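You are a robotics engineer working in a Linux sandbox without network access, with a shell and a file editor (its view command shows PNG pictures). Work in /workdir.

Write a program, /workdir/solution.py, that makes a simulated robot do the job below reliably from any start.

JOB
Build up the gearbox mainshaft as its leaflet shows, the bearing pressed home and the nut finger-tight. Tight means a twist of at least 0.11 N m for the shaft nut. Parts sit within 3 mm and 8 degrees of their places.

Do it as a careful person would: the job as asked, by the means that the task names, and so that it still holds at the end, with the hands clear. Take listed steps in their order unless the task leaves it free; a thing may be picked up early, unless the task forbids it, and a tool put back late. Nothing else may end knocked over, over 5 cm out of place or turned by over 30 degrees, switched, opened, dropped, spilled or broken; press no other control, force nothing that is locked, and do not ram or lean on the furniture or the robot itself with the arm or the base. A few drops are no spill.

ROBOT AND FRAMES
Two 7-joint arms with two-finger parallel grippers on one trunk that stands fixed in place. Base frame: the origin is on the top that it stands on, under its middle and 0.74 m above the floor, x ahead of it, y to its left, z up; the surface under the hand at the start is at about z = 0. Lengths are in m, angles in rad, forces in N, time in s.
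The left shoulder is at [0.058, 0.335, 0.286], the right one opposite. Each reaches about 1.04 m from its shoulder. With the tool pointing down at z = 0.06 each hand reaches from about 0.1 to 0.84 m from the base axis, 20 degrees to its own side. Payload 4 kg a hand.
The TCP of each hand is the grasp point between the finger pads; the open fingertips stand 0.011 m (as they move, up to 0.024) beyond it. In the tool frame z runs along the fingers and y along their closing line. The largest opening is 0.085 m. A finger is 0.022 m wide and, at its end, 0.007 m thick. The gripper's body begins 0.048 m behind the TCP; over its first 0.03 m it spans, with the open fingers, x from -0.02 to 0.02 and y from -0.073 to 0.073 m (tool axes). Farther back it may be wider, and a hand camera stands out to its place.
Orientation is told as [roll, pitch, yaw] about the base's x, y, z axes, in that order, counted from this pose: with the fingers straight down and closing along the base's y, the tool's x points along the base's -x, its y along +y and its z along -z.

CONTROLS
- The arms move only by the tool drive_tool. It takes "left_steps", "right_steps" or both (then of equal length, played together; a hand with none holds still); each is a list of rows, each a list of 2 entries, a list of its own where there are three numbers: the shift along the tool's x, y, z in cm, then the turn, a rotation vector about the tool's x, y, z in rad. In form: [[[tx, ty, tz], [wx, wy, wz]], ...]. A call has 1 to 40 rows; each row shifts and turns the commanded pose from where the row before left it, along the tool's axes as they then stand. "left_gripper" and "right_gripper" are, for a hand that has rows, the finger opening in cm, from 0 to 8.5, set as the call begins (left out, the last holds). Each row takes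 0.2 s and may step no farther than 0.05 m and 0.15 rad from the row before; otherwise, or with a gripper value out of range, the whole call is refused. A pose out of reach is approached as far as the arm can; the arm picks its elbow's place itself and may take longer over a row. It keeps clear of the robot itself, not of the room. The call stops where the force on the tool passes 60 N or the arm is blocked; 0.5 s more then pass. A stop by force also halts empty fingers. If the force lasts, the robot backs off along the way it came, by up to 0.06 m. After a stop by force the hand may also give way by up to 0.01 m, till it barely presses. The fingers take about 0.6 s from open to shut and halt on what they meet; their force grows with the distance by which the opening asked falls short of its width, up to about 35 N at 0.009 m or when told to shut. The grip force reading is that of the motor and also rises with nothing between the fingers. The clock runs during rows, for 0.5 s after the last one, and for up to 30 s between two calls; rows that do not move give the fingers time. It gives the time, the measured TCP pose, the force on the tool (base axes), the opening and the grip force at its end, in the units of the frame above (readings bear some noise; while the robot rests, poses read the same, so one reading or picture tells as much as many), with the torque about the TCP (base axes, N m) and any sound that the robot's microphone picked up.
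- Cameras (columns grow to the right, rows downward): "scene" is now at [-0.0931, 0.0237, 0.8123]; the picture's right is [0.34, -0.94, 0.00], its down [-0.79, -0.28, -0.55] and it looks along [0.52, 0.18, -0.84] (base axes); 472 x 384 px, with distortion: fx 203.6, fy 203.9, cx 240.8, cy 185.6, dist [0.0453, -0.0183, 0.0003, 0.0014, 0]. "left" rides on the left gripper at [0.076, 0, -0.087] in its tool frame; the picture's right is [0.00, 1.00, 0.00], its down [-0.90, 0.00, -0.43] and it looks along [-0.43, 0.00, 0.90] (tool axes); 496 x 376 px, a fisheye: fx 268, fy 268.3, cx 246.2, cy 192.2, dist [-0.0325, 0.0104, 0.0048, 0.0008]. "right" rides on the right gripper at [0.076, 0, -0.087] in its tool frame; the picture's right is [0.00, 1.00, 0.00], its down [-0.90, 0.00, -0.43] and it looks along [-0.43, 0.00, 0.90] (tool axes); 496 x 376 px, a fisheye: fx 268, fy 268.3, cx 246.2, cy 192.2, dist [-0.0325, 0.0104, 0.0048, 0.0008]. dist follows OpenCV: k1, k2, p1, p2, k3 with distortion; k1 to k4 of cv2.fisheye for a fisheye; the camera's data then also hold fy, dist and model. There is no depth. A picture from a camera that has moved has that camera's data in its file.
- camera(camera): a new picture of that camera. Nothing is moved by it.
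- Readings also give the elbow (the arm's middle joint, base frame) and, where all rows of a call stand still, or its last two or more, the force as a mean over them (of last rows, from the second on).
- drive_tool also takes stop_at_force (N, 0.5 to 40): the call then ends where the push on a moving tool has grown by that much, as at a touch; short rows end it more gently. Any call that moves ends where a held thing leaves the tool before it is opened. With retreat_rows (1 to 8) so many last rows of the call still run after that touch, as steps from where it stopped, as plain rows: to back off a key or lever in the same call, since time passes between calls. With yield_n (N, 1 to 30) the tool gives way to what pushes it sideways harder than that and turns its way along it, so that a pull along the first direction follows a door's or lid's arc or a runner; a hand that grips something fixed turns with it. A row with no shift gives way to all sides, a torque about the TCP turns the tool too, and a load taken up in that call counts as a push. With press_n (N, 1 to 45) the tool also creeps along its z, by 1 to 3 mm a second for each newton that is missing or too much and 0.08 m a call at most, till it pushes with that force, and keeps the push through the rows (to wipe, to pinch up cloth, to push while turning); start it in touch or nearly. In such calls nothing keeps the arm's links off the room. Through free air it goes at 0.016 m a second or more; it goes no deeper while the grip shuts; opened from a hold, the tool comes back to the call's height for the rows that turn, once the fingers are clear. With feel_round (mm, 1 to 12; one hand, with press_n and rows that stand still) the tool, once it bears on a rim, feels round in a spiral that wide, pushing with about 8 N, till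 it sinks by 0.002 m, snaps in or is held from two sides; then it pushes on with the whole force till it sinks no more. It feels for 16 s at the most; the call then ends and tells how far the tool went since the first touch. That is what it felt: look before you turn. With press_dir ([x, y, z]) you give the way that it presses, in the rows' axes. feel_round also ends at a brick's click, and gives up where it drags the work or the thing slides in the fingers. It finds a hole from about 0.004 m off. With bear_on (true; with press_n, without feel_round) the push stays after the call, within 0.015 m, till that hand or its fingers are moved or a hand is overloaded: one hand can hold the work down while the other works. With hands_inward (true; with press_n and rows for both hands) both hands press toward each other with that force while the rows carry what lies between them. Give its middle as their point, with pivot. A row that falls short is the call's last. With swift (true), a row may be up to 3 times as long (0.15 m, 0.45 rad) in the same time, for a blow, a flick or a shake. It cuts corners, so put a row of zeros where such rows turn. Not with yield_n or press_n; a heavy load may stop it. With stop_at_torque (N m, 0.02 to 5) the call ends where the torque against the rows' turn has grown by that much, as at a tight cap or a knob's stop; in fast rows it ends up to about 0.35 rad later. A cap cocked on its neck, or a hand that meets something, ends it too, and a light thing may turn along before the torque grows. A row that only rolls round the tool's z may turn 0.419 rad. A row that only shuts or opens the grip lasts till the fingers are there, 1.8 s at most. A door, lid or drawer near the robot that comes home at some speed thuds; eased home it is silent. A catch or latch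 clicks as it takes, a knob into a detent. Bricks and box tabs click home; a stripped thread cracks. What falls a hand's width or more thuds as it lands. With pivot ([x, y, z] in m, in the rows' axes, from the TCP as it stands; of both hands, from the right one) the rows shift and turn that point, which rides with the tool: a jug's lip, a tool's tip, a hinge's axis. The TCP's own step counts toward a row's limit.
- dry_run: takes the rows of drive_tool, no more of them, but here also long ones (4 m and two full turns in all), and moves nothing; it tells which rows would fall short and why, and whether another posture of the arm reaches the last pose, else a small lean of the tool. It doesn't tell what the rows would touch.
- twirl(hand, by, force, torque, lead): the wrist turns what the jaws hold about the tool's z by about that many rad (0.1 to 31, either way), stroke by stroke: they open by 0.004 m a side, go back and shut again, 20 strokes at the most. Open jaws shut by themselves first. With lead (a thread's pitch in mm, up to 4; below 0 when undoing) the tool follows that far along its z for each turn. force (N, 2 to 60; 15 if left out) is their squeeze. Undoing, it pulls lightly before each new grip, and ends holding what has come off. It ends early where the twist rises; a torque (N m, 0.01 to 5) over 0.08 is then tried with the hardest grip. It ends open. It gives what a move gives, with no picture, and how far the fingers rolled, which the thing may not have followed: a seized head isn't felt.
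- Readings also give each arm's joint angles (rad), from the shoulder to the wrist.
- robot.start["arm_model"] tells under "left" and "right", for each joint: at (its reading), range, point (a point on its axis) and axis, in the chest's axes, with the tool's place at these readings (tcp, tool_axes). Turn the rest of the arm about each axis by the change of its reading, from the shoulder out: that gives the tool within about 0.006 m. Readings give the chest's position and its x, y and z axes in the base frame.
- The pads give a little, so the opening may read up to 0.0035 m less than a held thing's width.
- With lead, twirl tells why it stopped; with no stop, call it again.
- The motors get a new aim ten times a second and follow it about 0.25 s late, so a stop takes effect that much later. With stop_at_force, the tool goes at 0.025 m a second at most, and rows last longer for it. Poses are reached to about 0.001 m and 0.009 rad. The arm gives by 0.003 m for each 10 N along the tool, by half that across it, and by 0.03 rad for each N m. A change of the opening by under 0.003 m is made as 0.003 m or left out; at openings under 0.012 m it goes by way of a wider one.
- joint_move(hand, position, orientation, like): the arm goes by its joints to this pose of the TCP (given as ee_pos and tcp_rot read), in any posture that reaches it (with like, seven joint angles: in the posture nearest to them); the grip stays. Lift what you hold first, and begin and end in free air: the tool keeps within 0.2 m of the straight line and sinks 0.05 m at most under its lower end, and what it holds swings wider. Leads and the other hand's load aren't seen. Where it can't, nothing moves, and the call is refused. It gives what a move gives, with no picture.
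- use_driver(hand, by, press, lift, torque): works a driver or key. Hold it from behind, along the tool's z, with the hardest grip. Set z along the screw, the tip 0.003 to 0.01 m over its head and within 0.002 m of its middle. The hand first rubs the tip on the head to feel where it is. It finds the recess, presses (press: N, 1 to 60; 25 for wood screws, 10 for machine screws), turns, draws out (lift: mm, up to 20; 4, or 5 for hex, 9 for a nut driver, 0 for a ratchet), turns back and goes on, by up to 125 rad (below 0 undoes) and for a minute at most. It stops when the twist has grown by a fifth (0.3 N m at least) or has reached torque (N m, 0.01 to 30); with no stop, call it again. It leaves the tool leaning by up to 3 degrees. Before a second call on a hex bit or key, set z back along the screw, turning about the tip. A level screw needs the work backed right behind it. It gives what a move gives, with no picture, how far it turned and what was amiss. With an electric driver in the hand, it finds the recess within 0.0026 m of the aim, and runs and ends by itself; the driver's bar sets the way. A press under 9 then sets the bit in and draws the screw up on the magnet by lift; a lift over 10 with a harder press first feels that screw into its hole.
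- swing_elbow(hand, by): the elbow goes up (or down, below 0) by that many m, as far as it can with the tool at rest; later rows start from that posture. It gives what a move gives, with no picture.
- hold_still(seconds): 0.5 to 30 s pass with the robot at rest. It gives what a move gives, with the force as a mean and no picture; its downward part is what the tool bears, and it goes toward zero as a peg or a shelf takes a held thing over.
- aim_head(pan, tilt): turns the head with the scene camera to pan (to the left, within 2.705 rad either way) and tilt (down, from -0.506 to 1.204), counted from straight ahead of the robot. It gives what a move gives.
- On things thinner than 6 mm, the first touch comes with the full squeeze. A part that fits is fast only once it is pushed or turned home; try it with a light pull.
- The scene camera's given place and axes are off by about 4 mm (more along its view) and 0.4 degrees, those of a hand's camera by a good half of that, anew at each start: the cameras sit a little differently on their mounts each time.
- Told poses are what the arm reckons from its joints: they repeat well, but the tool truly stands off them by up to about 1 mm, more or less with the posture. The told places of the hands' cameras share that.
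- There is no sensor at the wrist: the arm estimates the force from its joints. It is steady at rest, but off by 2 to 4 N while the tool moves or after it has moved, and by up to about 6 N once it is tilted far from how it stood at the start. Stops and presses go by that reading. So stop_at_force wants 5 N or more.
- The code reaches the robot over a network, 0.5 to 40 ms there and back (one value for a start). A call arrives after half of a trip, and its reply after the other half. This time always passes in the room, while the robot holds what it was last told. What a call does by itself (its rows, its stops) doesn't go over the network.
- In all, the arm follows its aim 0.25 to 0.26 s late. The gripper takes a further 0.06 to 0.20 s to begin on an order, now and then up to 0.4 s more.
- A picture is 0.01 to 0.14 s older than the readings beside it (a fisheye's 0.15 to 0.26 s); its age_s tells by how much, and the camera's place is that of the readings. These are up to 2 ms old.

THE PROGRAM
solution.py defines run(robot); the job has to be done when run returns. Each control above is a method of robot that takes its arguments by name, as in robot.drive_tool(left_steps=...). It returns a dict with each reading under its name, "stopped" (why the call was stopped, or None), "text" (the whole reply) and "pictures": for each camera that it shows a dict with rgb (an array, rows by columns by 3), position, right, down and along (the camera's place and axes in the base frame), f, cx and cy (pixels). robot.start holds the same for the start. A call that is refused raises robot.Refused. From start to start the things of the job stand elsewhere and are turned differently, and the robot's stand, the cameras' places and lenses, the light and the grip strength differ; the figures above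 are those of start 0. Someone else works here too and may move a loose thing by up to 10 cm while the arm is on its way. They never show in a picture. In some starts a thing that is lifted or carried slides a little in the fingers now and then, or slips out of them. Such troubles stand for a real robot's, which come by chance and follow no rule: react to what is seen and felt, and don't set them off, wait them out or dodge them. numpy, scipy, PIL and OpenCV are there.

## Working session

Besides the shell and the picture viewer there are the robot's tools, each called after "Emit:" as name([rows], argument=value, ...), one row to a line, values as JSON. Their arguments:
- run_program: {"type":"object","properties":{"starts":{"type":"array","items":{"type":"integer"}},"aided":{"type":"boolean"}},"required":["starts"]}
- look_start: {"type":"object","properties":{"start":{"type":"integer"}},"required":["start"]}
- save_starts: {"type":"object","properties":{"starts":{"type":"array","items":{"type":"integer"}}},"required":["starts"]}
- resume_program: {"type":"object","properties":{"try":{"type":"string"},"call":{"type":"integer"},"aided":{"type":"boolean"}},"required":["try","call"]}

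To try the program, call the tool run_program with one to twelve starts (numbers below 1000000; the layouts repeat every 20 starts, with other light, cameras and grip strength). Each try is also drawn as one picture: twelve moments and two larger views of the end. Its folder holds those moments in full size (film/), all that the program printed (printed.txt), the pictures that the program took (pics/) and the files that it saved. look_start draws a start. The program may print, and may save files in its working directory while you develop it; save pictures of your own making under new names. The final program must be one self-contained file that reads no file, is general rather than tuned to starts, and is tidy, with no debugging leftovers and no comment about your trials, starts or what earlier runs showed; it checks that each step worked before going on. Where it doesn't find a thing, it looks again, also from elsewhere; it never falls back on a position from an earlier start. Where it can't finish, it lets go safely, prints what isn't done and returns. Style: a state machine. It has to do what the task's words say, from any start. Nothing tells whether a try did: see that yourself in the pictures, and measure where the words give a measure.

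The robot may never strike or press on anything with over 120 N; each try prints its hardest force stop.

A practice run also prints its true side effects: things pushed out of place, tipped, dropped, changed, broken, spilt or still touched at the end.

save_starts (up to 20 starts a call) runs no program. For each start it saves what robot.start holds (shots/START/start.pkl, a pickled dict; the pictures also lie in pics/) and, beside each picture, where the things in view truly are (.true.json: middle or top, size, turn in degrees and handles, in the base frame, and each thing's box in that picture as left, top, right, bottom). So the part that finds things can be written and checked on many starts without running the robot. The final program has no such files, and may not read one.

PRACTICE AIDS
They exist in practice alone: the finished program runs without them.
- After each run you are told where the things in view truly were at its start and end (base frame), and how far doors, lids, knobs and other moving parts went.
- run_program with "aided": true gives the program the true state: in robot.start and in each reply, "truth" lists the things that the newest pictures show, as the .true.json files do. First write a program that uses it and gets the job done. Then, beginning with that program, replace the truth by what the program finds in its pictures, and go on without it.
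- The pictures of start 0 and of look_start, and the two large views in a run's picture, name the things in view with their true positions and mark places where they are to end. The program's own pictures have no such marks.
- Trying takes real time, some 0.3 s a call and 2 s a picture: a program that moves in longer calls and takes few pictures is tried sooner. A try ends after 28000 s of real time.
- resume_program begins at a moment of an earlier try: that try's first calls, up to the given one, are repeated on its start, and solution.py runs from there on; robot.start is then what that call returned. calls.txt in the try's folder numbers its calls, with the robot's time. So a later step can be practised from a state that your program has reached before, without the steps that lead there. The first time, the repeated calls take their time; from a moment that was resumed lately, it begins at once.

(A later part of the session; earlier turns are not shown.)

View /workdir/runs/002_start1/pics/000_scene.png

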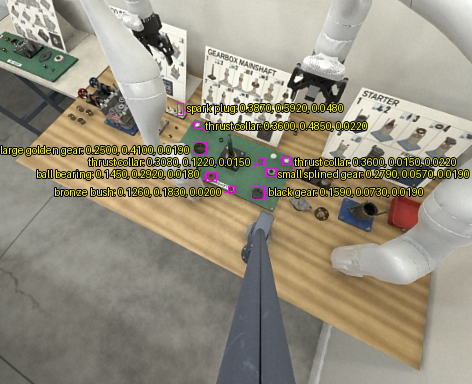

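View /workdir/runs/002_start1/pics/000_right.png

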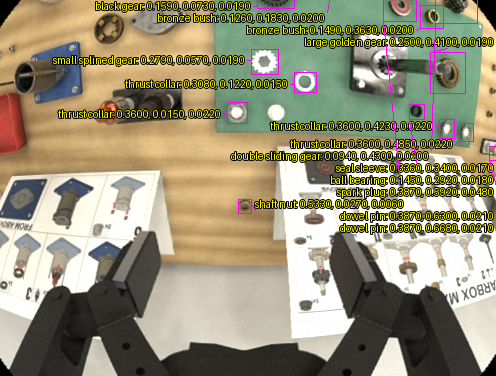

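```bash
cd /workdir; cat > lsall.py <<'E'
import json,pickle,sys
for s in range(20):
    seen={}
    for c in ['scene','right','left']:
        for t in json.load(open(f'shots/{s}/pics/000_{c}.true.json'))['things']:
            seen[(t['name'],tuple(t['centre']))]=t
    d=pickle.load(open(f'shots/{s}/start.pkl','rb'))
    print('== start',s,'L',d['left_ee_pos'],d['left_tcp_rot'],'R',d['right_ee_pos'],d['right_tcp_rot'],d['head pan, tilt'])
    for k in sorted(seen):
        t=seen[k]
        if t['name'] in('spark plug','dowel pin','burnt armature'): continue
        print('   ',t['name'],t['centre'],t['size'],t['yaw'],t['tilt'],t['foot_top_z'],{a:b for a,b in t.items() if a not in('name','centre','size','yaw','tilt','foot_top_z','box')})
E
python3 lsall.py
```

```text
== start 0 L [0.4513, 0.6021, 0.2924] [0.0, 0.0, 0.002] R [0.3766, 0.0003, 0.2913] [0.0, 0.0, 0.0] [0.342, 0.99]
    ball bearing [0.25, 0.152, 0.018] [0.042, 0.042, 0.011] -57.0 0 [0.012, 0.023] {}
    black gear [0.381, 0.065, 0.019] [0.052, 0.05, 0.014] -11.0 0 [0.012, 0.026] {}
    bronze bush [0.377, -0.068, 0.008] [0.026, 0.026, 0.015] 41.0 0 [0.0, 0.015] {}
    bronze bush [0.522, 0.426, 0.008] [0.026, 0.026, 0.015] 58.0 0 [0.0, 0.015] {}
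    double sliding gear [0.245, 0.312, 0.029] [0.05, 0.05, 0.034] 92.0 0 [0.012, 0.046] {}
    large golden gear [0.368, 0.401, 0.019] [0.059, 0.057, 0.014] -160.0 0 [0.012, 0.026] {}
    seal sleeve [0.217, 0.224, 0.017] [0.023, 0.023, 0.01] 89.0 0 [0.012, 0.022] {}
    shaft nut [0.274, 0.221, 0.018] [0.025, 0.022, 0.011] 153.0 0 [0.012, 0.023] {}
    small splined gear [0.454, 0.229, 0.019] [0.038, 0.038, 0.014] -95.0 0 [0.012, 0.026] {}
    thrust collar [0.378, 0.475, 0.015] [0.032, 0.032, 0.006] -94.0 0 [0.012, 0.018] {}
    thrust collar [0.445, 0.163, 0.015] [0.032, 0.032, 0.006] -79.0 0 [0.012, 0.018] {}
    thrust collar [0.459, 0.014, 0.022] [0.032, 0.032, 0.006] -94.0 0 [0.019, 0.025] {}
    thrust collar [0.46, 0.485, 0.022] [0.032, 0.032, 0.006] -90.0 0 [0.019, 0.025] {}
== start 1 L [0.4203, 0.6247, 0.2715] [0.0, -0.002, 0.0] R [0.375, 0.0297, 0.3503] [0.0, 0.0, 0.0] [0.436, 1.201]
    ball bearing [0.145, 0.292, 0.018] [0.042, 0.042, 0.011] -167.0 0 [0.012, 0.023] {}
    black gear [0.159, 0.073, 0.019] [0.052, 0.05, 0.014] 131.0 0 [0.012, 0.026] {}
    bronze bush [0.126, 0.183, 0.02] [0.026, 0.026, 0.015] 77.0 0 [0.012, 0.027] {}
    bronze bush [0.149, 0.363, 0.02] [0.026, 0.026, 0.015] 39.0 0 [0.012, 0.027] {}
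    double sliding gear [0.094, 0.43, 0.02] [0.05, 0.05, 0.034] -2.0 14 [-0.003, 0.043] {}
    large golden gear [0.25, 0.41, 0.019] [0.059, 0.057, 0.014] -118.0 0 [0.012, 0.026] {}
    seal sleeve [0.336, 0.34, 0.017] [0.023, 0.023, 0.01] 161.0 0 [0.012, 0.022] {}
    shaft nut [0.533, 0.027, 0.006] [0.025, 0.022, 0.011] -117.0 0 [0.0, 0.011] {}
    small splined gear [0.279, 0.057, 0.019] [0.038, 0.038, 0.014] 155.0 0 [0.012, 0.026] {}
    thrust collar [0.308, 0.122, 0.015] [0.032, 0.032, 0.006] -119.0 0 [0.012, 0.018] {}
    thrust collar [0.36, 0.015, 0.022] [0.032, 0.032, 0.006] -90.0 0 [0.019, 0.025] {}
    thrust collar [0.36, 0.423, 0.022] [0.032, 0.032, 0.006] -90.0 0 [0.019, 0.025] {}
    thrust collar [0.36, 0.485, 0.022] [0.032, 0.032, 0.006] -90.0 0 [0.019, 0.025] {}
== start 2 L [0.4286, 0.168, 0.2968] [0.0, 0.0, 0.002] R [0.3608, -0.1054, 0.3601] [0.0, 0.0, 0.002] [0.019, 1.122]
    ball bearing [0.11, 0.052, 0.006] [0.042, 0.042, 0.011] 126.0 0 [0.0, 0.011] {}
    black gear [0.384, -0.125, 0.019] [0.052, 0.05, 0.014] -128.0 0 [0.012, 0.026] {}
    bronze bush [0.47, -0.07, 0.02] [0.026, 0.026, 0.015] 97.0 0 [0.012, 0.027] {}
    bronze bush [0.511, -0.203, 0.008] [0.026, 0.026, 0.015] -94.0 0 [0.0, 0.015] {}
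    carrier nut [0.41, 0.33, 0.006] [0.016, 0.016, 0.011] -90.0 0 [0.0, 0.011] {}
    double sliding gear [0.287, -0.192, 0.029] [0.05, 0.05, 0.034] 77.0 0 [0.012, 0.046] {}
    gearbox mainshaft [0.365, 0.0, 0.104] [0.104, 0.104, 0.184] -90.0 0 [0.012, 0.196] {}
    large golden gear [0.354, 0.137, 0.019] [0.059, 0.057, 0.014] -69.0 0 [0.012, 0.026] {}
    seal sleeve [0.268, 0.149, 0.017] [0.023, 0.023, 0.01] -53.0 0 [0.012, 0.022] {}
    shaft nut [0.484, 0.046, 0.018] [0.025, 0.022, 0.011] -50.0 0 [0.012, 0.023] {}
    small splined gear [0.52, 0.115, 0.007] [0.038, 0.038, 0.014] -9.0 0 [0.0, 0.014] {}
    thrust collar [0.361, -0.222, 0.015] [0.032, 0.032, 0.006] -69.0 0 [0.012, 0.018] {}
    thrust collar [0.385, 0.229, 0.015] [0.032, 0.032, 0.006] -98.0 0 [0.012, 0.018] {}
    thrust collar [0.46, -0.235, 0.022] [0.032, 0.032, 0.006] -90.0 0 [0.019, 0.025] {}
    thrust collar [0.46, 0.173, 0.022] [0.032, 0.032, 0.006] -90.0 0 [0.019, 0.025] {}
== start 3 L [0.4055, 0.2168, 0.3575] [0.0, 0.0, 0.0] R [0.4352, -0.1479, 0.3244] [0.0, 0.0, 0.002] [0.15, 1.133]
    ball bearing [0.217, 0.261, 0.018] [0.042, 0.042, 0.011] -148.0 0 [0.012, 0.023] {}
    black gear [0.143, -0.046, 0.014] [0.052, 0.05, 0.014] -88.0 15 [0.0, 0.027] {}
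    bronze bush [0.291, -0.085, 0.02] [0.026, 0.026, 0.015] 156.0 0 [0.012, 0.027] {}
    bronze bush [0.373, -0.054, 0.02] [0.026, 0.026, 0.015] -53.0 0 [0.012, 0.027] {}
    double sliding gear [0.278, 0.34, 0.02] [0.05, 0.05, 0.034] 5.0 15 [-0.003, 0.043] {}
    large golden gear [0.194, 0.139, 0.019] [0.059, 0.057, 0.014] -151.0 0 [0.012, 0.026] {}
    mainshaft leaflet [0.571, -0.001, 0.133] [0.42, 0.193, 0.265] -90.0 0 [0.0, 0.265] {}
    new armature [0.39, -0.376, 0.06] [0.04, 0.04, 0.108] -90.0 0 [0.006, 0.114] {}
    seal sleeve [0.297, -0.163, 0.017] [0.023, 0.023, 0.01] -133.0 0 [0.012, 0.022] {}
    shaft nut [0.313, -0.294, 0.006] [0.025, 0.022, 0.011] 170.0 0 [0.0, 0.011] {}
    small splined gear [0.293, 0.185, 0.019] [0.038, 0.038, 0.014] 47.0 0 [0.012, 0.026] {}
    thrust collar [0.358, -0.163, 0.015] [0.032, 0.032, 0.006] -93.0 0 [0.012, 0.018] {}
    thrust collar [0.358, 0.244, 0.015] [0.032, 0.032, 0.006] -104.0 0 [0.012, 0.018] {}
    thrust collar [0.41, -0.185, 0.022] [0.032, 0.032, 0.006] -90.0 0 [0.019, 0.025] {}
    thrust collar [0.41, 0.223, 0.022] [0.032, 0.032, 0.006] -90.0 0 [0.019, 0.025] {}
== start 4 L [0.4743, 0.4919, 0.3226] [0.0, 0.0, 0.0] R [0.3705, 0.0651, 0.2787] [0.0, 0.0, 0.002] [0.607, 1.075]
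    armature stand [0.34, -0.09, 0.015] [0.128, 0.062, 0.03] -90.0 0 [0.0, 0.03] {}
    ball bearing [0.107, 0.417, 0.014] [0.042, 0.042, 0.011] 163.0 27 [-0.002, 0.031] {}
    black gear [0.283, 0.156, 0.019] [0.052, 0.05, 0.014] -10.0 0 [0.012, 0.026] {}
    bronze bush [0.2, 0.412, 0.02] [0.026, 0.026, 0.015] 32.0 0 [0.012, 0.027] {}
    bronze bush [0.418, 0.401, 0.008] [0.026, 0.026, 0.015] 45.0 0 [0.0, 0.015] {}
    double sliding gear [0.381, 0.329, 0.029] [0.05, 0.05, 0.034] -134.0 0 [0.012, 0.046] {}
    large golden gear [0.187, 0.505, 0.019] [0.059, 0.057, 0.014] 165.0 0 [0.012, 0.026] {}
    new armature [0.34, -0.126, 0.06] [0.04, 0.04, 0.108] -90.0 0 [0.006, 0.114] {}
    seal sleeve [0.345, 0.216, 0.017] [0.023, 0.023, 0.01] 52.0 0 [0.012, 0.022] {}
    shaft nut [0.191, 0.199, 0.018] [0.025, 0.022, 0.011] -162.0 0 [0.012, 0.023] {}
    small splined gear [0.175, 0.102, 0.019] [0.038, 0.038, 0.014] 3.0 0 [0.012, 0.026] {}
    thrust collar [0.263, 0.469, 0.015] [0.032, 0.032, 0.006] -80.0 0 [0.012, 0.018] {}
    thrust collar [0.264, 0.404, 0.015] [0.032, 0.032, 0.006] -126.0 0 [0.012, 0.018] {}
    thrust collar [0.36, 0.065, 0.022] [0.032, 0.032, 0.006] -90.0 0 [0.019, 0.025] {}
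    thrust collar [0.36, 0.127, 0.022] [0.032, 0.032, 0.006] -90.0 0 [0.019, 0.025] {}
== start 5 L [0.4415, 0.584, 0.3225] [0.0, 0.0, 0.0] R [0.3733, 0.0447, 0.3306] [0.0, 0.0, -0.002] [0.541, 1.058]
    ball bearing [0.373, 0.379, 0.018] [0.042, 0.042, 0.011] -130.0 0 [0.012, 0.023] {}
    black gear [0.232, 0.123, 0.019] [0.052, 0.05, 0.014] 71.0 0 [0.012, 0.026] {}
    bronze bush [0.156, 0.051, 0.02] [0.026, 0.026, 0.015] -14.0 0 [0.012, 0.027] {}
    bronze bush [0.343, 0.193, 0.02] [0.026, 0.026, 0.015] 116.0 0 [0.012, 0.027] {}
    double sliding gear [0.31, 0.594, 0.022] [0.05, 0.05, 0.034] 3.0 26 [-0.006, 0.051] {}
    large golden gear [0.139, 0.516, 0.019] [0.059, 0.057, 0.014] -94.0 0 [0.012, 0.026] {}
    seal sleeve [0.493, 0.009, 0.005] [0.023, 0.023, 0.01] -159.0 0 [0.0, 0.01] {}
    shaft nut [0.153, 0.372, 0.018] [0.025, 0.022, 0.011] -27.0 0 [0.012, 0.023] {}
    small splined gear [0.223, 0.411, 0.019] [0.038, 0.038, 0.014] 77.0 0 [0.012, 0.026] {}
    thrust collar [0.262, 0.487, 0.015] [0.032, 0.032, 0.006] -112.0 0 [0.012, 0.018] {}
    thrust collar [0.315, 0.067, 0.015] [0.032, 0.032, 0.006] -84.0 0 [0.012, 0.018] {}
    thrust collar [0.36, 0.127, 0.022] [0.032, 0.032, 0.006] -90.0 0 [0.019, 0.025] {}
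    thrust collar [0.36, 0.473, 0.022] [0.032, 0.032, 0.006] -90.0 0 [0.019, 0.025] {}
== start 6 L [0.3733, 0.5035, 0.3174] [0.0, 0.002, 0.0] R [0.3762, 0.0022, 0.2703] [0.0, 0.0, 0.0] [0.649, 1.201]
    ball bearing [0.189, 0.289, 0.018] [0.042, 0.042, 0.011] -149.0 0 [0.012, 0.023] {}
    black gear [0.149, 0.153, 0.015] [0.052, 0.05, 0.014] 153.0 17 [-0.002, 0.032] {}
    bronze bush [0.332, 0.508, 0.008] [0.026, 0.026, 0.015] 6.0 0 [0.0, 0.015] {}
    bronze bush [0.469, 0.06, 0.008] [0.026, 0.026, 0.015] -156.0 0 [0.0, 0.015] {}
    double sliding gear [0.387, 0.085, 0.029] [0.05, 0.05, 0.034] -91.0 0 [0.012, 0.046] {}
    gearbox mainshaft [0.315, 0.2, 0.104] [0.104, 0.104, 0.184] -90.0 0 [0.012, 0.196] {}
    large golden gear [0.328, 0.338, 0.019] [0.059, 0.057, 0.014] 159.0 0 [0.012, 0.026] {}
    seal sleeve [0.475, 0.347, 0.005] [0.023, 0.023, 0.01] -50.0 0 [0.0, 0.01] {}
    shaft nut [0.252, 0.022, 0.018] [0.025, 0.022, 0.011] -83.0 0 [0.012, 0.023] {}
    small splined gear [0.151, 0.022, 0.014] [0.038, 0.038, 0.014] 30.0 23 [-0.003, 0.03] {}
    thrust collar [0.35, 0.409, 0.015] [0.032, 0.032, 0.006] -83.0 0 [0.012, 0.018] {}
    thrust collar [0.356, 0.004, 0.015] [0.032, 0.032, 0.006] -54.0 0 [0.012, 0.018] {}
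    thrust collar [0.41, -0.035, 0.022] [0.032, 0.032, 0.006] -90.0 0 [0.019, 0.025] {}
    thrust collar [0.41, 0.373, 0.022] [0.032, 0.032, 0.006] -90.0 0 [0.019, 0.025] {}
== start 7 L [0.3655, 0.0888, 0.3325] [0.0, 0.0, 0.0] R [0.4653, -0.2803, 0.2847] [0.002, -0.002, 0.0] [-0.051, 1.201]
    armature stand [0.39, -0.34, 0.015] [0.128, 0.062, 0.03] -90.0 0 [0.0, 0.03] {}
    ball bearing [0.21, -0.038, 0.018] [0.042, 0.042, 0.011] -7.0 0 [0.012, 0.023] {}
    black gear [0.341, -0.17, 0.019] [0.052, 0.05, 0.014] -96.0 0 [0.012, 0.026] {}
    bronze bush [0.147, 0.108, 0.013] [0.026, 0.026, 0.015] -91.0 90 [-0.004, 0.03] {}
    bronze bush [0.482, -0.218, 0.008] [0.026, 0.026, 0.015] 54.0 0 [0.0, 0.015] {}
    double sliding gear [0.33, -0.082, 0.029] [0.05, 0.05, 0.034] -180.0 0 [0.012, 0.046] {}
    large golden gear [0.14, 0.174, 0.014] [0.059, 0.057, 0.014] -129.0 13 [-0.003, 0.03] {}
    new armature [0.39, -0.376, 0.06] [0.04, 0.04, 0.108] -90.0 0 [0.006, 0.114] {}
    seal sleeve [0.228, -0.114, 0.017] [0.023, 0.023, 0.01] 118.0 0 [0.012, 0.022] {}
    shaft nut [0.328, -0.28, 0.006] [0.025, 0.022, 0.011] 80.0 0 [0.0, 0.011] {}
    small splined gear [0.222, -0.18, 0.019] [0.038, 0.038, 0.014] 43.0 0 [0.012, 0.026] {}
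    thrust collar [0.308, 0.175, 0.015] [0.032, 0.032, 0.006] -69.0 0 [0.012, 0.018] {}
    thrust collar [0.341, 0.234, 0.015] [0.032, 0.032, 0.006] -116.0 0 [0.012, 0.018] {}
    thrust collar [0.41, -0.185, 0.022] [0.032, 0.032, 0.006] -90.0 0 [0.019, 0.025] {}
    thrust collar [0.412, -0.068, 0.015] [0.032, 0.032, 0.006] -92.0 0 [0.012, 0.018] {}
== start 8 L [0.4207, 0.1849, 0.3344] [0.0, 0.0, 0.0] R [0.4292, -0.1643, 0.3024] [0.0, -0.002, 0.0] [-0.208, 1.201]
    ball bearing [0.274, 0.275, 0.016] [0.042, 0.042, 0.011] -174.0 32 [-0.001, 0.033] {}
    black gear [0.289, -0.146, 0.019] [0.052, 0.05, 0.014] -116.0 0 [0.012, 0.026] {}
    bronze bush [0.116, -0.024, 0.02] [0.026, 0.026, 0.015] 49.0 0 [0.012, 0.027] {}
    bronze bush [0.435, 0.131, 0.008] [0.026, 0.026, 0.015] 88.0 0 [0.0, 0.015] {}
    double sliding gear [0.173, 0.182, 0.029] [0.05, 0.05, 0.034] 168.0 0 [0.012, 0.046] {}
    large golden gear [0.08, 0.167, 0.007] [0.059, 0.057, 0.014] -108.0 0 [0.0, 0.014] {}
    mainshaft leaflet [0.562, -0.028, 0.133] [0.42, 0.193, 0.265] -90.0 0 [0.0, 0.265] {}
    seal sleeve [0.388, -0.048, 0.017] [0.023, 0.023, 0.01] 156.0 0 [0.012, 0.022] {}
    shaft nut [0.192, -0.185, 0.018] [0.025, 0.022, 0.011] -100.0 0 [0.012, 0.023] {}
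    small splined gear [0.183, -0.118, 0.019] [0.038, 0.038, 0.014] 75.0 0 [0.012, 0.026] {}
    thrust collar [0.268, 0.113, 0.015] [0.032, 0.032, 0.006] -130.0 0 [0.012, 0.018] {}
    thrust collar [0.299, -0.218, 0.015] [0.032, 0.032, 0.006] -81.0 0 [0.012, 0.018] {}
    thrust collar [0.313, 0.208, 0.015] [0.032, 0.032, 0.006] -58.0 0 [0.012, 0.018] {}
    thrust collar [0.36, -0.235, 0.022] [0.032, 0.032, 0.006] -90.0 0 [0.019, 0.025] {}
== start 9 L [0.4243, 0.585, 0.3274] [0.0, 0.002, 0.0] R [0.3759, 0.0199, 0.3514] [0.0, 0.0, 0.0] [0.623, 1.086]
    ball bearing [0.193, 0.443, 0.018] [0.042, 0.042, 0.011] 140.0 0 [0.012, 0.023] {}
    black gear [0.283, 0.13, 0.019] [0.052, 0.05, 0.014] 133.0 0 [0.012, 0.026] {}
    bronze bush [0.096, 0.082, 0.008] [0.026, 0.026, 0.015] 110.0 0 [0.0, 0.015] {}
    bronze bush [0.116, 0.142, 0.02] [0.026, 0.026, 0.015] 73.0 0 [0.012, 0.027] {}
    double sliding gear [0.149, 0.235, 0.029] [0.05, 0.05, 0.034] -157.0 0 [0.012, 0.046] {}
    large golden gear [0.444, 0.519, 0.007] [0.059, 0.057, 0.014] -109.0 0 [0.0, 0.014] {}
    seal sleeve [0.358, 0.293, 0.017] [0.023, 0.023, 0.01] -44.0 0 [0.012, 0.022] {}
    shaft nut [0.267, 0.438, 0.018] [0.025, 0.022, 0.011] -35.0 0 [0.012, 0.023] {}
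    small splined gear [0.19, 0.105, 0.019] [0.038, 0.038, 0.014] 165.0 0 [0.012, 0.026] {}
    thrust collar [0.294, 0.344, 0.015] [0.032, 0.032, 0.006] -66.0 0 [0.012, 0.018] {}
    thrust collar [0.296, 0.017, 0.015] [0.032, 0.032, 0.006] -88.0 0 [0.012, 0.018] {}
    thrust collar [0.36, 0.485, 0.022] [0.032, 0.032, 0.006] -90.0 0 [0.019, 0.025] {}
    thrust collar [0.362, 0.103, 0.019] [0.032, 0.032, 0.006] -92.0 14 [0.012, 0.026] {}
== start 10 L [0.4097, 0.4745, 0.3304] [0.0, 0.0, 0.0] R [0.3745, 0.039, 0.2859] [-0.002, 0.0, -0.002] [0.248, 1.042]
    ball bearing [0.527, 0.284, 0.006] [0.042, 0.042, 0.011] -104.0 0 [0.0, 0.011] {}
    black gear [0.521, -0.055, 0.007] [0.052, 0.05, 0.014] 5.0 0 [0.0, 0.014] {}
    bronze bush [0.298, 0.341, 0.02] [0.026, 0.026, 0.015] -78.0 0 [0.012, 0.027] {}
    bronze bush [0.432, 0.349, 0.02] [0.026, 0.026, 0.015] -37.0 0 [0.012, 0.027] {}
    double sliding gear [0.518, 0.445, 0.02] [0.05, 0.05, 0.034] -96.0 13 [-0.003, 0.043] {}
    end cover [0.295, -0.11, 0.014] [0.097, 0.058, 0.027] -90.0 0 [0.0, 0.027] {}
    large golden gear [0.346, 0.403, 0.019] [0.059, 0.057, 0.014] -6.0 0 [0.012, 0.026] {}
    new armature [0.44, -0.176, 0.06] [0.04, 0.04, 0.108] -90.0 0 [0.006, 0.114] {}
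    seal sleeve [0.14, 0.315, 0.005] [0.023, 0.023, 0.01] 4.0 0 [0.0, 0.01] {}
    shaft nut [0.349, 0.113, 0.018] [0.025, 0.022, 0.011] -55.0 0 [0.012, 0.023] {}
    small splined gear [0.527, 0.106, 0.007] [0.038, 0.038, 0.014] 10.0 0 [0.0, 0.014] {}
    thrust collar [0.375, 0.055, 0.015] [0.032, 0.032, 0.006] -64.0 0 [0.012, 0.018] {}
    thrust collar [0.418, 0.423, 0.015] [0.032, 0.032, 0.006] -89.0 0 [0.012, 0.018] {}
    thrust collar [0.46, 0.015, 0.022] [0.032, 0.032, 0.006] -90.0 0 [0.019, 0.025] {}
    thrust collar [0.46, 0.485, 0.022] [0.032, 0.032, 0.006] -90.0 0 [0.019, 0.025] {}
== start 11 L [0.4489, 0.5142, 0.3706] [0.0, 0.0, 0.0] R [0.3731, 0.0483, 0.283] [0.0, 0.0, 0.0] [0.642, 1.0]
    ball bearing [0.361, 0.365, 0.018] [0.042, 0.042, 0.011] 94.0 0 [0.012, 0.023] {}
    black gear [0.411, 0.15, 0.019] [0.052, 0.05, 0.014] -103.0 0 [0.012, 0.026] {}
    bronze bush [0.145, 0.19, 0.008] [0.026, 0.026, 0.015] 67.0 0 [0.0, 0.015] {}
    bronze bush [0.28, 0.031, 0.02] [0.026, 0.026, 0.015] 52.0 0 [0.012, 0.027] {}
    double sliding gear [0.268, 0.095, 0.029] [0.05, 0.05, 0.034] -12.0 0 [0.012, 0.046] {}
    gearbox mainshaft [0.315, 0.25, 0.104] [0.104, 0.104, 0.184] -90.0 0 [0.012, 0.196] {}
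    large golden gear [0.306, 0.559, 0.013] [0.059, 0.057, 0.014] -84.0 11 [-0.001, 0.026] {}
    new armature [0.39, -0.176, 0.06] [0.04, 0.04, 0.108] -90.0 0 [0.006, 0.114] {}
    seal sleeve [0.284, 0.366, 0.017] [0.023, 0.023, 0.01] 113.0 0 [0.012, 0.022] {}
    shaft nut [0.086, 0.247, 0.006] [0.025, 0.022, 0.011] -144.0 0 [0.0, 0.011] {}
    small splined gear [0.211, 0.224, 0.019] [0.038, 0.038, 0.014] 71.0 0 [0.012, 0.026] {}
    thrust collar [0.318, 0.472, 0.015] [0.032, 0.032, 0.006] -99.0 0 [0.012, 0.018] {}
    thrust collar [0.361, 0.029, 0.015] [0.032, 0.032, 0.006] -84.0 0 [0.012, 0.018] {}
    thrust collar [0.41, 0.016, 0.022] [0.032, 0.032, 0.006] -88.0 0 [0.019, 0.025] {}
    thrust collar [0.41, 0.423, 0.022] [0.032, 0.032, 0.006] -90.0 0 [0.019, 0.025] {}
== start 12 L [0.4816, 0.5274, 0.2717] [0.0, 0.0, -0.002] R [0.3765, 0.001, 0.3177] [0.0, 0.0, 0.0] [0.281, 1.033]
    ball bearing [0.377, 0.365, 0.018] [0.042, 0.042, 0.011] 18.0 0 [0.012, 0.023] {}
    black gear [0.53, -0.017, 0.007] [0.052, 0.05, 0.014] 170.0 0 [0.0, 0.014] {}
    bronze bush [0.201, 0.242, 0.013] [0.026, 0.026, 0.015] 35.0 30 [-0.003, 0.028] {}
    bronze bush [0.404, 0.159, 0.02] [0.026, 0.026, 0.015] 8.0 0 [0.012, 0.027] {}
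    carrier nut [0.41, 0.58, 0.006] [0.016, 0.016, 0.011] -90.0 0 [0.0, 0.011] {}
    double sliding gear [0.277, 0.395, 0.029] [0.05, 0.05, 0.034] 119.0 0 [0.012, 0.046] {}
    large golden gear [0.51, 0.232, 0.015] [0.059, 0.057, 0.014] 141.0 17 [-0.003, 0.034] {}
    seal sleeve [0.455, 0.139, 0.017] [0.023, 0.023, 0.01] 54.0 0 [0.012, 0.022] {}
    shaft nut [0.26, 0.205, 0.018] [0.025, 0.022, 0.011] 59.0 0 [0.012, 0.023] {}
    small splined gear [0.266, 0.293, 0.019] [0.038, 0.038, 0.014] 46.0 0 [0.012, 0.026] {}
    thrust collar [0.346, 0.478, 0.015] [0.032, 0.032, 0.006] -69.0 0 [0.012, 0.018] {}
    thrust collar [0.423, 0.015, 0.015] [0.032, 0.032, 0.006] -91.0 0 [0.012, 0.018] {}
    thrust collar [0.46, 0.077, 0.022] [0.032, 0.032, 0.006] -90.0 0 [0.019, 0.025] {}
    thrust collar [0.46, 0.423, 0.022] [0.032, 0.032, 0.006] -90.0 0 [0.019, 0.025] {}
== start 13 L [0.4356, 0.4517, 0.3654] [0.002, -0.002, 0.002] R [0.3751, 0.0268, 0.3019] [0.0, 0.0, 0.0] [0.62, 0.932]
    armature stand [0.39, -0.14, 0.015] [0.128, 0.062, 0.03] -90.0 0 [0.0, 0.03] {}
    ball bearing [0.149, 0.126, 0.012] [0.042, 0.042, 0.011] 111.0 20 [-0.002, 0.027] {}
    black gear [0.476, -0.028, 0.007] [0.052, 0.05, 0.014] 49.0 0 [0.0, 0.014] {}
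    bronze bush [0.205, 0.265, 0.02] [0.026, 0.026, 0.015] -150.0 0 [0.012, 0.027] {}
    bronze bush [0.258, 0.395, 0.02] [0.026, 0.026, 0.015] 20.0 0 [0.012, 0.027] {}
    double sliding gear [0.436, 0.197, 0.029] [0.05, 0.05, 0.034] 134.0 0 [0.012, 0.046] {}
    large golden gear [0.344, 0.358, 0.019] [0.059, 0.057, 0.014] 108.0 0 [0.012, 0.026] {}
    new armature [0.39, -0.176, 0.06] [0.04, 0.04, 0.108] -90.0 0 [0.006, 0.114] {}
    seal sleeve [0.209, 0.176, 0.017] [0.023, 0.023, 0.01] -69.0 0 [0.012, 0.022] {}
    shaft nut [0.279, 0.128, 0.018] [0.025, 0.022, 0.011] 6.0 0 [0.012, 0.023] {}
    small splined gear [0.244, 0.052, 0.019] [0.038, 0.038, 0.014] 98.0 0 [0.012, 0.026] {}
    thrust collar [0.312, 0.075, 0.015] [0.032, 0.032, 0.006] -82.0 0 [0.012, 0.018] {}
    thrust collar [0.343, 0.455, 0.015] [0.032, 0.032, 0.006] -86.0 0 [0.012, 0.018] {}
    thrust collar [0.355, 0.015, 0.015] [0.032, 0.032, 0.006] -82.0 0 [0.012, 0.018] {}
    thrust collar [0.41, 0.423, 0.022] [0.032, 0.032, 0.006] -90.0 0 [0.019, 0.025] {}
== start 14 L [0.4179, 0.6255, 0.2975] [0.0, 0.0, 0.0] R [0.3759, 0.0144, 0.2835] [0.0, 0.0, 0.0] [0.606, 1.197]
    ball bearing [0.204, 0.347, 0.018] [0.042, 0.042, 0.011] 92.0 0 [0.012, 0.023] {}
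    black gear [0.12, 0.242, 0.019] [0.052, 0.05, 0.014] 70.0 0 [0.012, 0.026] {}
    bronze bush [0.224, 0.415, 0.02] [0.026, 0.026, 0.015] -180.0 0 [0.012, 0.027] {}
    bronze bush [0.376, 0.222, 0.02] [0.026, 0.026, 0.015] 129.0 0 [0.012, 0.027] {}
    double sliding gear [0.272, 0.088, 0.029] [0.05, 0.05, 0.034] 67.0 0 [0.012, 0.046] {}
    large golden gear [0.291, 0.436, 0.019] [0.059, 0.057, 0.014] -8.0 0 [0.012, 0.026] {}
    seal sleeve [0.42, 0.309, 0.005] [0.023, 0.023, 0.01] 122.0 0 [0.0, 0.01] {}
    shaft nut [0.148, 0.08, 0.018] [0.025, 0.022, 0.011] -107.0 0 [0.012, 0.023] {}
    small splined gear [0.082, 0.045, 0.007] [0.038, 0.038, 0.014] -4.0 0 [0.0, 0.014] {}
    thrust collar [0.333, 0.352, 0.015] [0.032, 0.032, 0.006] -56.0 0 [0.012, 0.018] {}
    thrust collar [0.353, 0.143, 0.015] [0.032, 0.032, 0.006] -103.0 0 [0.012, 0.018] {}
    thrust collar [0.359, 0.485, 0.022] [0.032, 0.032, 0.006] -87.0 0 [0.019, 0.025] {}
    thrust collar [0.36, 0.015, 0.022] [0.032, 0.032, 0.006] -90.0 0 [0.019, 0.025] {}
== start 15 L [0.3858, 0.4626, 0.3384] [0.0, 0.0, 0.0] R [0.3753, 0.0263, 0.277] [0.0, 0.0, -0.002] [0.592, 0.813]
    armature stand [0.39, 0.01, 0.015] [0.128, 0.062, 0.03] -90.0 0 [0.0, 0.03] {}
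    ball bearing [0.295, 0.571, 0.018] [0.042, 0.042, 0.011] 81.0 0 [0.012, 0.023] {}
    black gear [0.421, 0.417, 0.019] [0.052, 0.05, 0.014] -31.0 0 [0.012, 0.026] {}
    bronze bush [0.15, 0.604, 0.008] [0.026, 0.026, 0.015] -135.0 0 [0.0, 0.015] {}
    bronze bush [0.35, 0.306, 0.02] [0.026, 0.026, 0.015] -120.0 0 [0.012, 0.027] {}
    double sliding gear [0.146, 0.454, 0.022] [0.05, 0.05, 0.034] 71.0 26 [-0.006, 0.051] {}
    large golden gear [0.197, 0.708, 0.007] [0.059, 0.057, 0.014] 23.0 0 [0.0, 0.014] {}
    new armature [0.39, -0.026, 0.06] [0.04, 0.04, 0.108] -90.0 0 [0.006, 0.114] {}
    seal sleeve [0.479, 0.238, 0.005] [0.023, 0.023, 0.01] 94.0 0 [0.0, 0.01] {}
    shaft nut [0.266, 0.313, 0.018] [0.025, 0.022, 0.011] 44.0 0 [0.012, 0.023] {}
    small splined gear [0.465, 0.135, 0.007] [0.038, 0.038, 0.014] 26.0 0 [0.0, 0.014] {}
    thrust collar [0.356, 0.187, 0.015] [0.032, 0.032, 0.006] -84.0 0 [0.012, 0.018] {}
    thrust collar [0.356, 0.608, 0.015] [0.032, 0.032, 0.006] -94.0 0 [0.012, 0.018] {}
    thrust collar [0.359, 0.251, 0.015] [0.032, 0.032, 0.006] -99.0 0 [0.012, 0.018] {}
    thrust collar [0.371, 0.553, 0.015] [0.032, 0.032, 0.006] -56.0 0 [0.012, 0.018] {}
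== start 16 L [0.463, 0.5926, 0.2786] [-0.002, 0.0, 0.002] R [0.3736, 0.0429, 0.3299] [-0.002, 0.0, -0.002] [0.415, 1.201]
    ball bearing [0.362, 0.326, 0.018] [0.042, 0.042, 0.011] -100.0 0 [0.012, 0.023] {}
    black gear [0.279, 0.045, 0.019] [0.052, 0.05, 0.014] -173.0 0 [0.012, 0.026] {}
    bronze bush [0.173, 0.292, 0.02] [0.026, 0.026, 0.015] -109.0 0 [0.012, 0.027] {}
    bronze bush [0.408, -0.02, 0.008] [0.026, 0.026, 0.015] 125.0 0 [0.0, 0.015] {}
    double sliding gear [0.256, 0.461, 0.029] [0.05, 0.05, 0.034] 99.0 0 [0.012, 0.046] {}
    large golden gear [0.131, 0.45, 0.019] [0.059, 0.057, 0.014] 145.0 0 [0.012, 0.026] {}
    seal sleeve [0.178, -0.017, 0.017] [0.023, 0.023, 0.01] 148.0 0 [0.012, 0.022] {}
    shaft nut [0.158, 0.049, 0.018] [0.025, 0.022, 0.011] -86.0 0 [0.012, 0.023] {}
    small splined gear [0.168, 0.139, 0.019] [0.038, 0.038, 0.014] -50.0 0 [0.012, 0.026] {}
    thrust collar [0.3, 0.378, 0.015] [0.032, 0.032, 0.006] -85.0 0 [0.012, 0.018] {}
    thrust collar [0.309, 0.13, 0.015] [0.032, 0.032, 0.006] -120.0 0 [0.012, 0.018] {}
    thrust collar [0.36, 0.015, 0.022] [0.032, 0.032, 0.006] -90.0 0 [0.019, 0.025] {}
    thrust collar [0.36, 0.485, 0.022] [0.032, 0.032, 0.006] -90.0 0 [0.019, 0.025] {}
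== start 17 L [0.3382, 0.506, 0.3781] [0.0, -0.003, -0.002] R [0.375, 0.0264, 0.3012] [0.0, 0.0, 0.002] [0.841, 1.052]
    armature stand [0.39, -0.04, 0.015] [0.128, 0.062, 0.03] -90.0 0 [0.0, 0.03] {}
    ball bearing [0.321, 0.206, 0.018] [0.042, 0.042, 0.011] 25.0 0 [0.012, 0.023] {}
    black gear [0.148, 0.18, 0.014] [0.052, 0.05, 0.014] -115.0 17 [-0.003, 0.031] {}
    bronze bush [0.186, 0.354, 0.02] [0.026, 0.026, 0.015] -60.0 0 [0.012, 0.027] {}
    bronze bush [0.431, 0.341, 0.02] [0.026, 0.026, 0.015] -29.0 0 [0.012, 0.027] {}
    double sliding gear [0.494, 0.622, 0.017] [0.05, 0.05, 0.034] -56.0 0 [0.0, 0.034] {}
    large golden gear [0.296, 0.515, 0.019] [0.059, 0.057, 0.014] -158.0 0 [0.012, 0.026] {}
    new armature [0.39, -0.076, 0.06] [0.04, 0.04, 0.108] -90.0 0 [0.006, 0.114] {}
    seal sleeve [0.453, 0.253, 0.011] [0.023, 0.023, 0.01] 54.0 44 [-0.004, 0.026] {}
    shaft nut [0.412, 0.473, 0.018] [0.025, 0.022, 0.011] 134.0 0 [0.012, 0.023] {}
    small splined gear [0.327, 0.144, 0.019] [0.038, 0.038, 0.014] -88.0 0 [0.012, 0.026] {}
    thrust collar [0.356, 0.439, 0.015] [0.032, 0.032, 0.006] -91.0 0 [0.012, 0.018] {}
    thrust collar [0.41, 0.115, 0.022] [0.032, 0.032, 0.006] -90.0 0 [0.019, 0.025] {}
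    thrust collar [0.41, 0.177, 0.022] [0.032, 0.032, 0.006] -90.0 0 [0.019, 0.025] {}
    thrust collar [0.41, 0.585, 0.022] [0.032, 0.032, 0.006] -90.0 0 [0.019, 0.025] {}
== start 18 L [0.4144, 0.199, 0.2998] [0.0, 0.0, 0.001] R [0.4314, -0.1599, 0.3577] [0.0, 0.0, 0.0] [0.075, 1.065]
    ball bearing [0.354, 0.336, 0.014] [0.042, 0.042, 0.011] -102.0 25 [-0.002, 0.03] {}
    black gear [0.343, -0.252, 0.019] [0.052, 0.05, 0.014] -172.0 0 [0.012, 0.026] {}
    bronze bush [0.262, -0.067, 0.02] [0.026, 0.026, 0.015] 15.0 0 [0.012, 0.027] {}
    bronze bush [0.415, 0.149, 0.02] [0.026, 0.026, 0.015] -87.0 0 [0.012, 0.027] {}
    carrier nut [0.41, 0.33, 0.006] [0.016, 0.016, 0.011] -90.0 0 [0.0, 0.011] {}
    double sliding gear [0.191, -0.134, 0.02] [0.05, 0.05, 0.034] -136.0 13 [-0.005, 0.044] {}
    large golden gear [0.334, -0.137, 0.019] [0.059, 0.057, 0.014] -49.0 0 [0.012, 0.026] {}
    mainshaft leaflet [0.618, 0.082, 0.133] [0.42, 0.193, 0.265] -88.0 0 [0.0, 0.265] {}
    seal sleeve [0.627, -0.192, 0.005] [0.023, 0.023, 0.01] 5.0 0 [0.0, 0.01] {}
    shaft nut [0.274, 0.032, 0.018] [0.025, 0.022, 0.011] -89.0 0 [0.012, 0.023] {}
    small splined gear [0.278, 0.107, 0.019] [0.038, 0.038, 0.014] 17.0 0 [0.012, 0.026] {}
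    thrust collar [0.35, 0.126, 0.015] [0.032, 0.032, 0.006] -77.0 0 [0.012, 0.018] {}
    thrust collar [0.371, 0.222, 0.015] [0.032, 0.032, 0.006] -75.0 0 [0.012, 0.018] {}
    thrust collar [0.409, -0.194, 0.015] [0.032, 0.032, 0.006] -82.0 0 [0.012, 0.018] {}
    thrust collar [0.427, -0.107, 0.015] [0.032, 0.032, 0.006] -119.0 0 [0.012, 0.018] {}
== start 19 L [0.4291, 0.1647, 0.3112] [0.0, 0.0, 0.002] R [0.4754, -0.2644, 0.3123] [0.002, -0.001, 0.0] [0.0, 1.063]
    ball bearing [0.363, 0.366, 0.013] [0.042, 0.042, 0.011] -47.0 23 [-0.003, 0.029] {}
    black gear [0.176, -0.186, 0.019] [0.052, 0.05, 0.014] -123.0 0 [0.012, 0.026] {}
    bronze bush [0.13, 0.129, 0.008] [0.026, 0.026, 0.015] -112.0 0 [0.0, 0.015] {}
    bronze bush [0.397, -0.245, 0.008] [0.026, 0.026, 0.015] -114.0 0 [0.0, 0.015] {}
    double sliding gear [0.313, -0.07, 0.029] [0.05, 0.05, 0.034] 43.0 0 [0.012, 0.046] {}
    gearbox mainshaft [0.315, 0.05, 0.104] [0.104, 0.104, 0.184] -90.0 0 [0.012, 0.196] {}
    large golden gear [0.437, 0.01, 0.019] [0.059, 0.057, 0.014] -151.0 0 [0.012, 0.026] {}
    new armature [0.39, -0.376, 0.06] [0.04, 0.04, 0.108] -90.0 0 [0.006, 0.114] {}
    seal sleeve [0.213, -0.014, 0.017] [0.023, 0.023, 0.01] 5.0 0 [0.012, 0.022] {}
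    shaft nut [0.307, -0.174, 0.018] [0.025, 0.022, 0.011] -34.0 0 [0.012, 0.023] {}
    small splined gear [0.211, 0.137, 0.019] [0.038, 0.038, 0.014] 14.0 0 [0.012, 0.026] {}
    thrust collar [0.31, 0.22, 0.015] [0.032, 0.032, 0.006] -75.0 0 [0.012, 0.018] {}
    thrust collar [0.341, 0.144, 0.015] [0.032, 0.032, 0.006] -115.0 0 [0.012, 0.018] {}
    thrust collar [0.374, -0.177, 0.015] [0.032, 0.032, 0.006] -101.0 0 [0.012, 0.018] {}
    thrust collar [0.399, -0.074, 0.015] [0.032, 0.032, 0.006] -79.0 0 [0.012, 0.018] {}
```

```bash
cd /workdir; python3 -c "
from PIL import Image
ims=[Image.open(f'shots/{s}/pics/000_scene.png').convert('RGB') for s in range(20)]
for k in range(0,20,10):
    W=Image.new('RGB',(472*4,384*3))
    for i in range(10): W.paste(ims[k+i],((i%4)*472,(i//4)*384))
    W.save(f'pics/scenes{k}.png')
"
```

```text
(no output)
```

View /workdir/pics/scenes0.png

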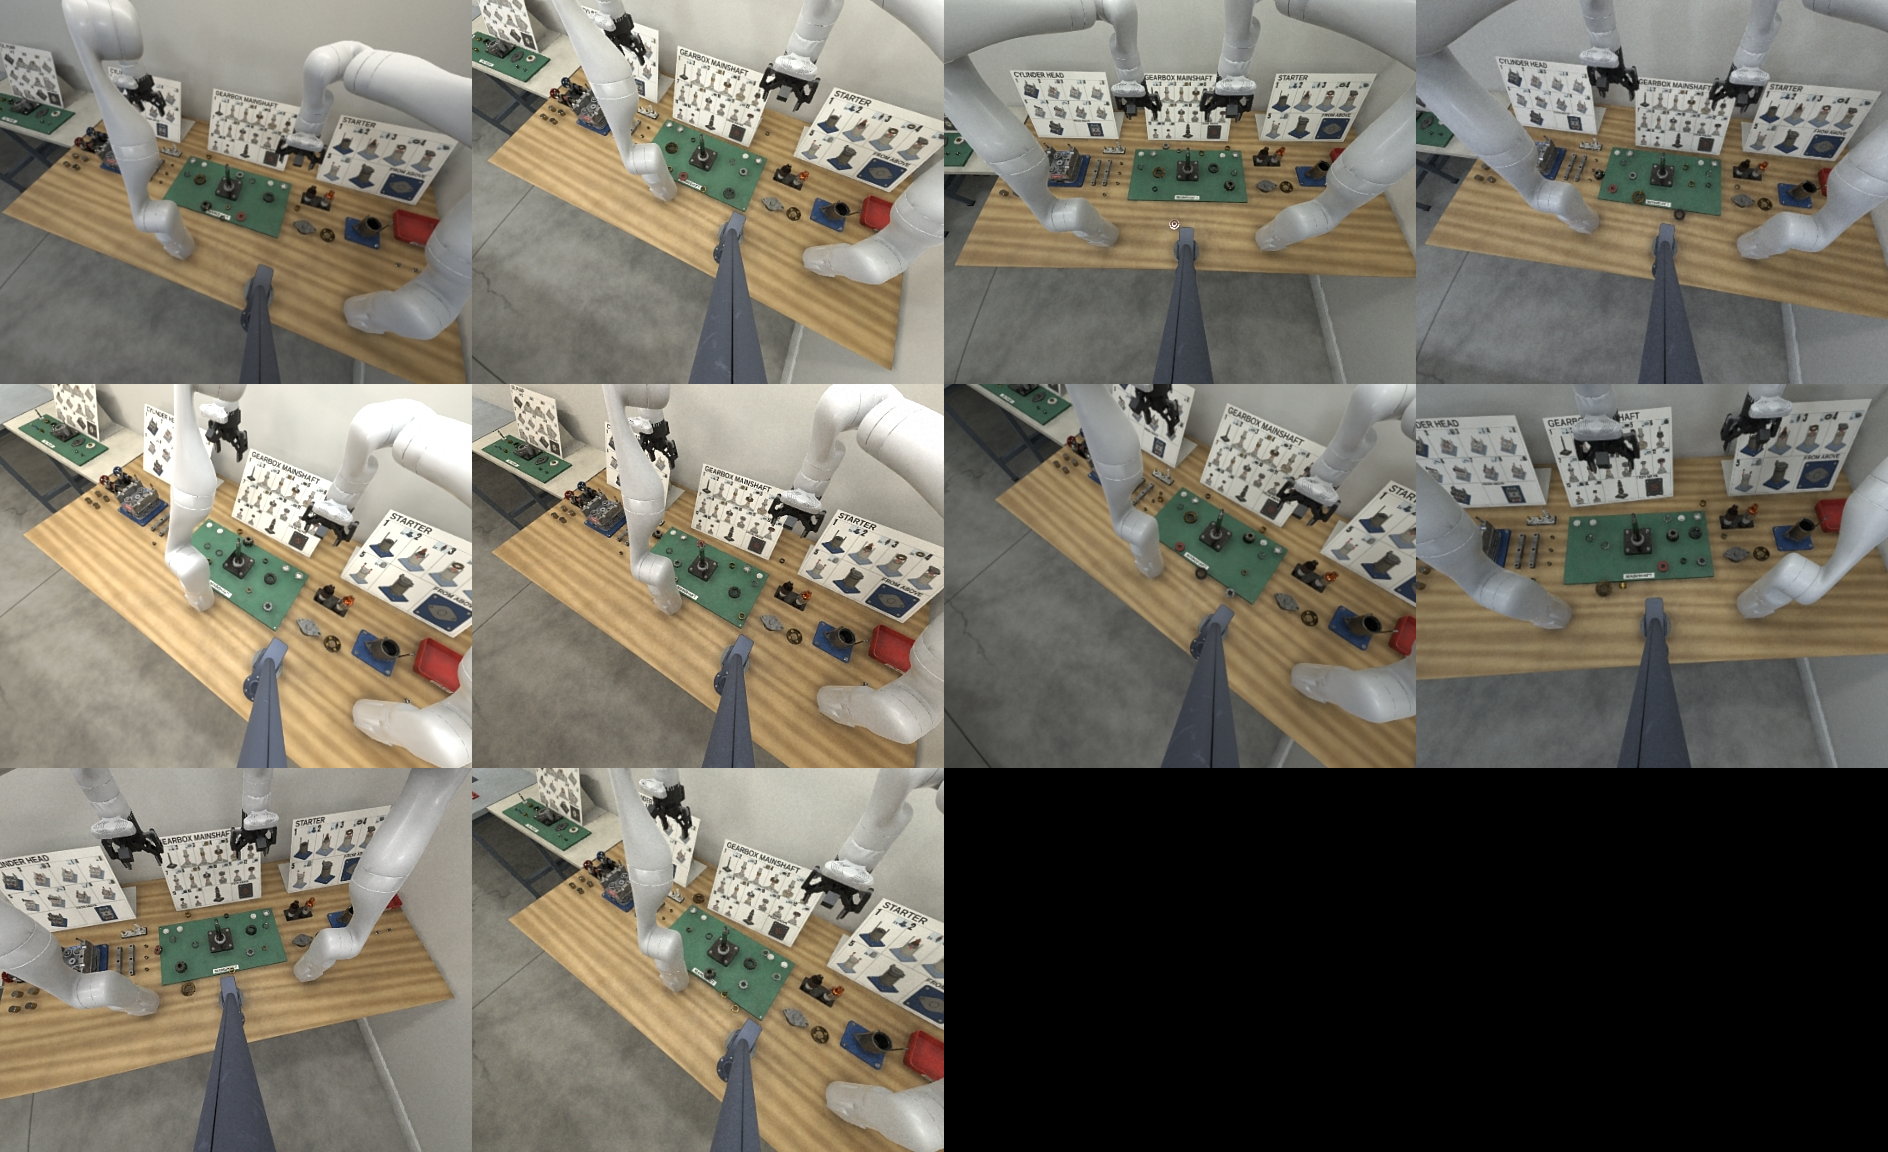

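```bash
mkdir -p /workdir/dev; cd /workdir; cat > dev/base.py <<'E'
import numpy as np, pickle, json
from scipy.spatial.transform import Rotation as Rot
R0 = np.diag([-1.0, 1.0, -1.0])
CAM = np.array([0.076,0,-0.087])
def rpy(r,p,y): return Rot.from_euler('xyz',[r,p,y]).as_matrix() @ R0
class Arm:
    def __init__(s, robot, side):
        s.robot=robot; s.side=side; s.last=robot.start
        s.p=np.array(s.last[side+'_ee_pos']); s.R=rpy(*s.last[side+'_tcp_rot'])
    def sync(s,r):
        s.last=r
        s.p=np.array(r[s.side+'_ee_pos']); s.R=rpy(*r[s.side+'_tcp_rot'])
    def rows(s,p,R,step=0.045,turn=0.14):
        p=np.array(p,float)
        w=Rot.from_matrix(s.R.T@R).as_rotvec()
        n=max(1,int(np.ceil(max(np.linalg.norm(p-s.p)/step,np.linalg.norm(w)/turn))))
        rows=[]; Rc=s.R
        for i in range(n):
            rows.append([list(map(float,Rc.T@(p-s.p)/n*100)),list(map(float,w/n))])
            Rc=Rc@Rot.from_rotvec(w/n).as_matrix()
        return rows
    def go(s,p,R=None,grip=None,step=0.045,**kw):
        if R is None: R=s.R
        rows=s.rows(p,R,step)
        for i in range(0,len(rows),40):
            a={s.side+'_steps':rows[i:i+40]}
            if grip is not None: a[s.side+'_gripper']=grip*100
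            r=s.robot.drive_tool(**a,**kw)
        s.sync(r)
        return r
E
cat dev/base.py > solution.py; cat >> solution.py <<'E'
def run(robot):
    L=Arm(robot,'left'); Rr=Arm(robot,'right')
    r=L.go([0.35,0.40,0.35])
    print(r['text']); print(r.keys(), r['pictures'].keys())
    R=rpy(0,-0.65,0)
    for y in (-0.15,-0.05,0.05,0.15):
        c=np.array([0.39,y,0.27])
        r=Rr.go(c-R@CAM,R)
        r=robot.camera(camera='right')
        print(r['text'])
    Rr.go([0.40,-0.15,0.35],R)
    for y,yaw in ((-0.13,0),(-0.08,0.4)):
        R=rpy(0,-0.75,yaw)
        c=np.array([0.34,y,0.16])
        r=Rr.go(c-R@CAM,R)
        r=robot.camera(camera='right')
        print(r['text'])
    Rr.go([0.38,-0.1,0.35],R)
    Rr.go([0.38,-0.3,0.35],R)
    L.go([0.38,0.17,0.35],rpy(0,-0.75,0))
    for y,yaw in ((0.18,-0.4),):
        R=rpy(0,-0.75,yaw)
        c=np.array([0.34,y,0.16])
        r=L.go(c-R@CAM,R)
        r=robot.camera(camera='left')
        print(r['text'])
E
```

```text
(no output)
```

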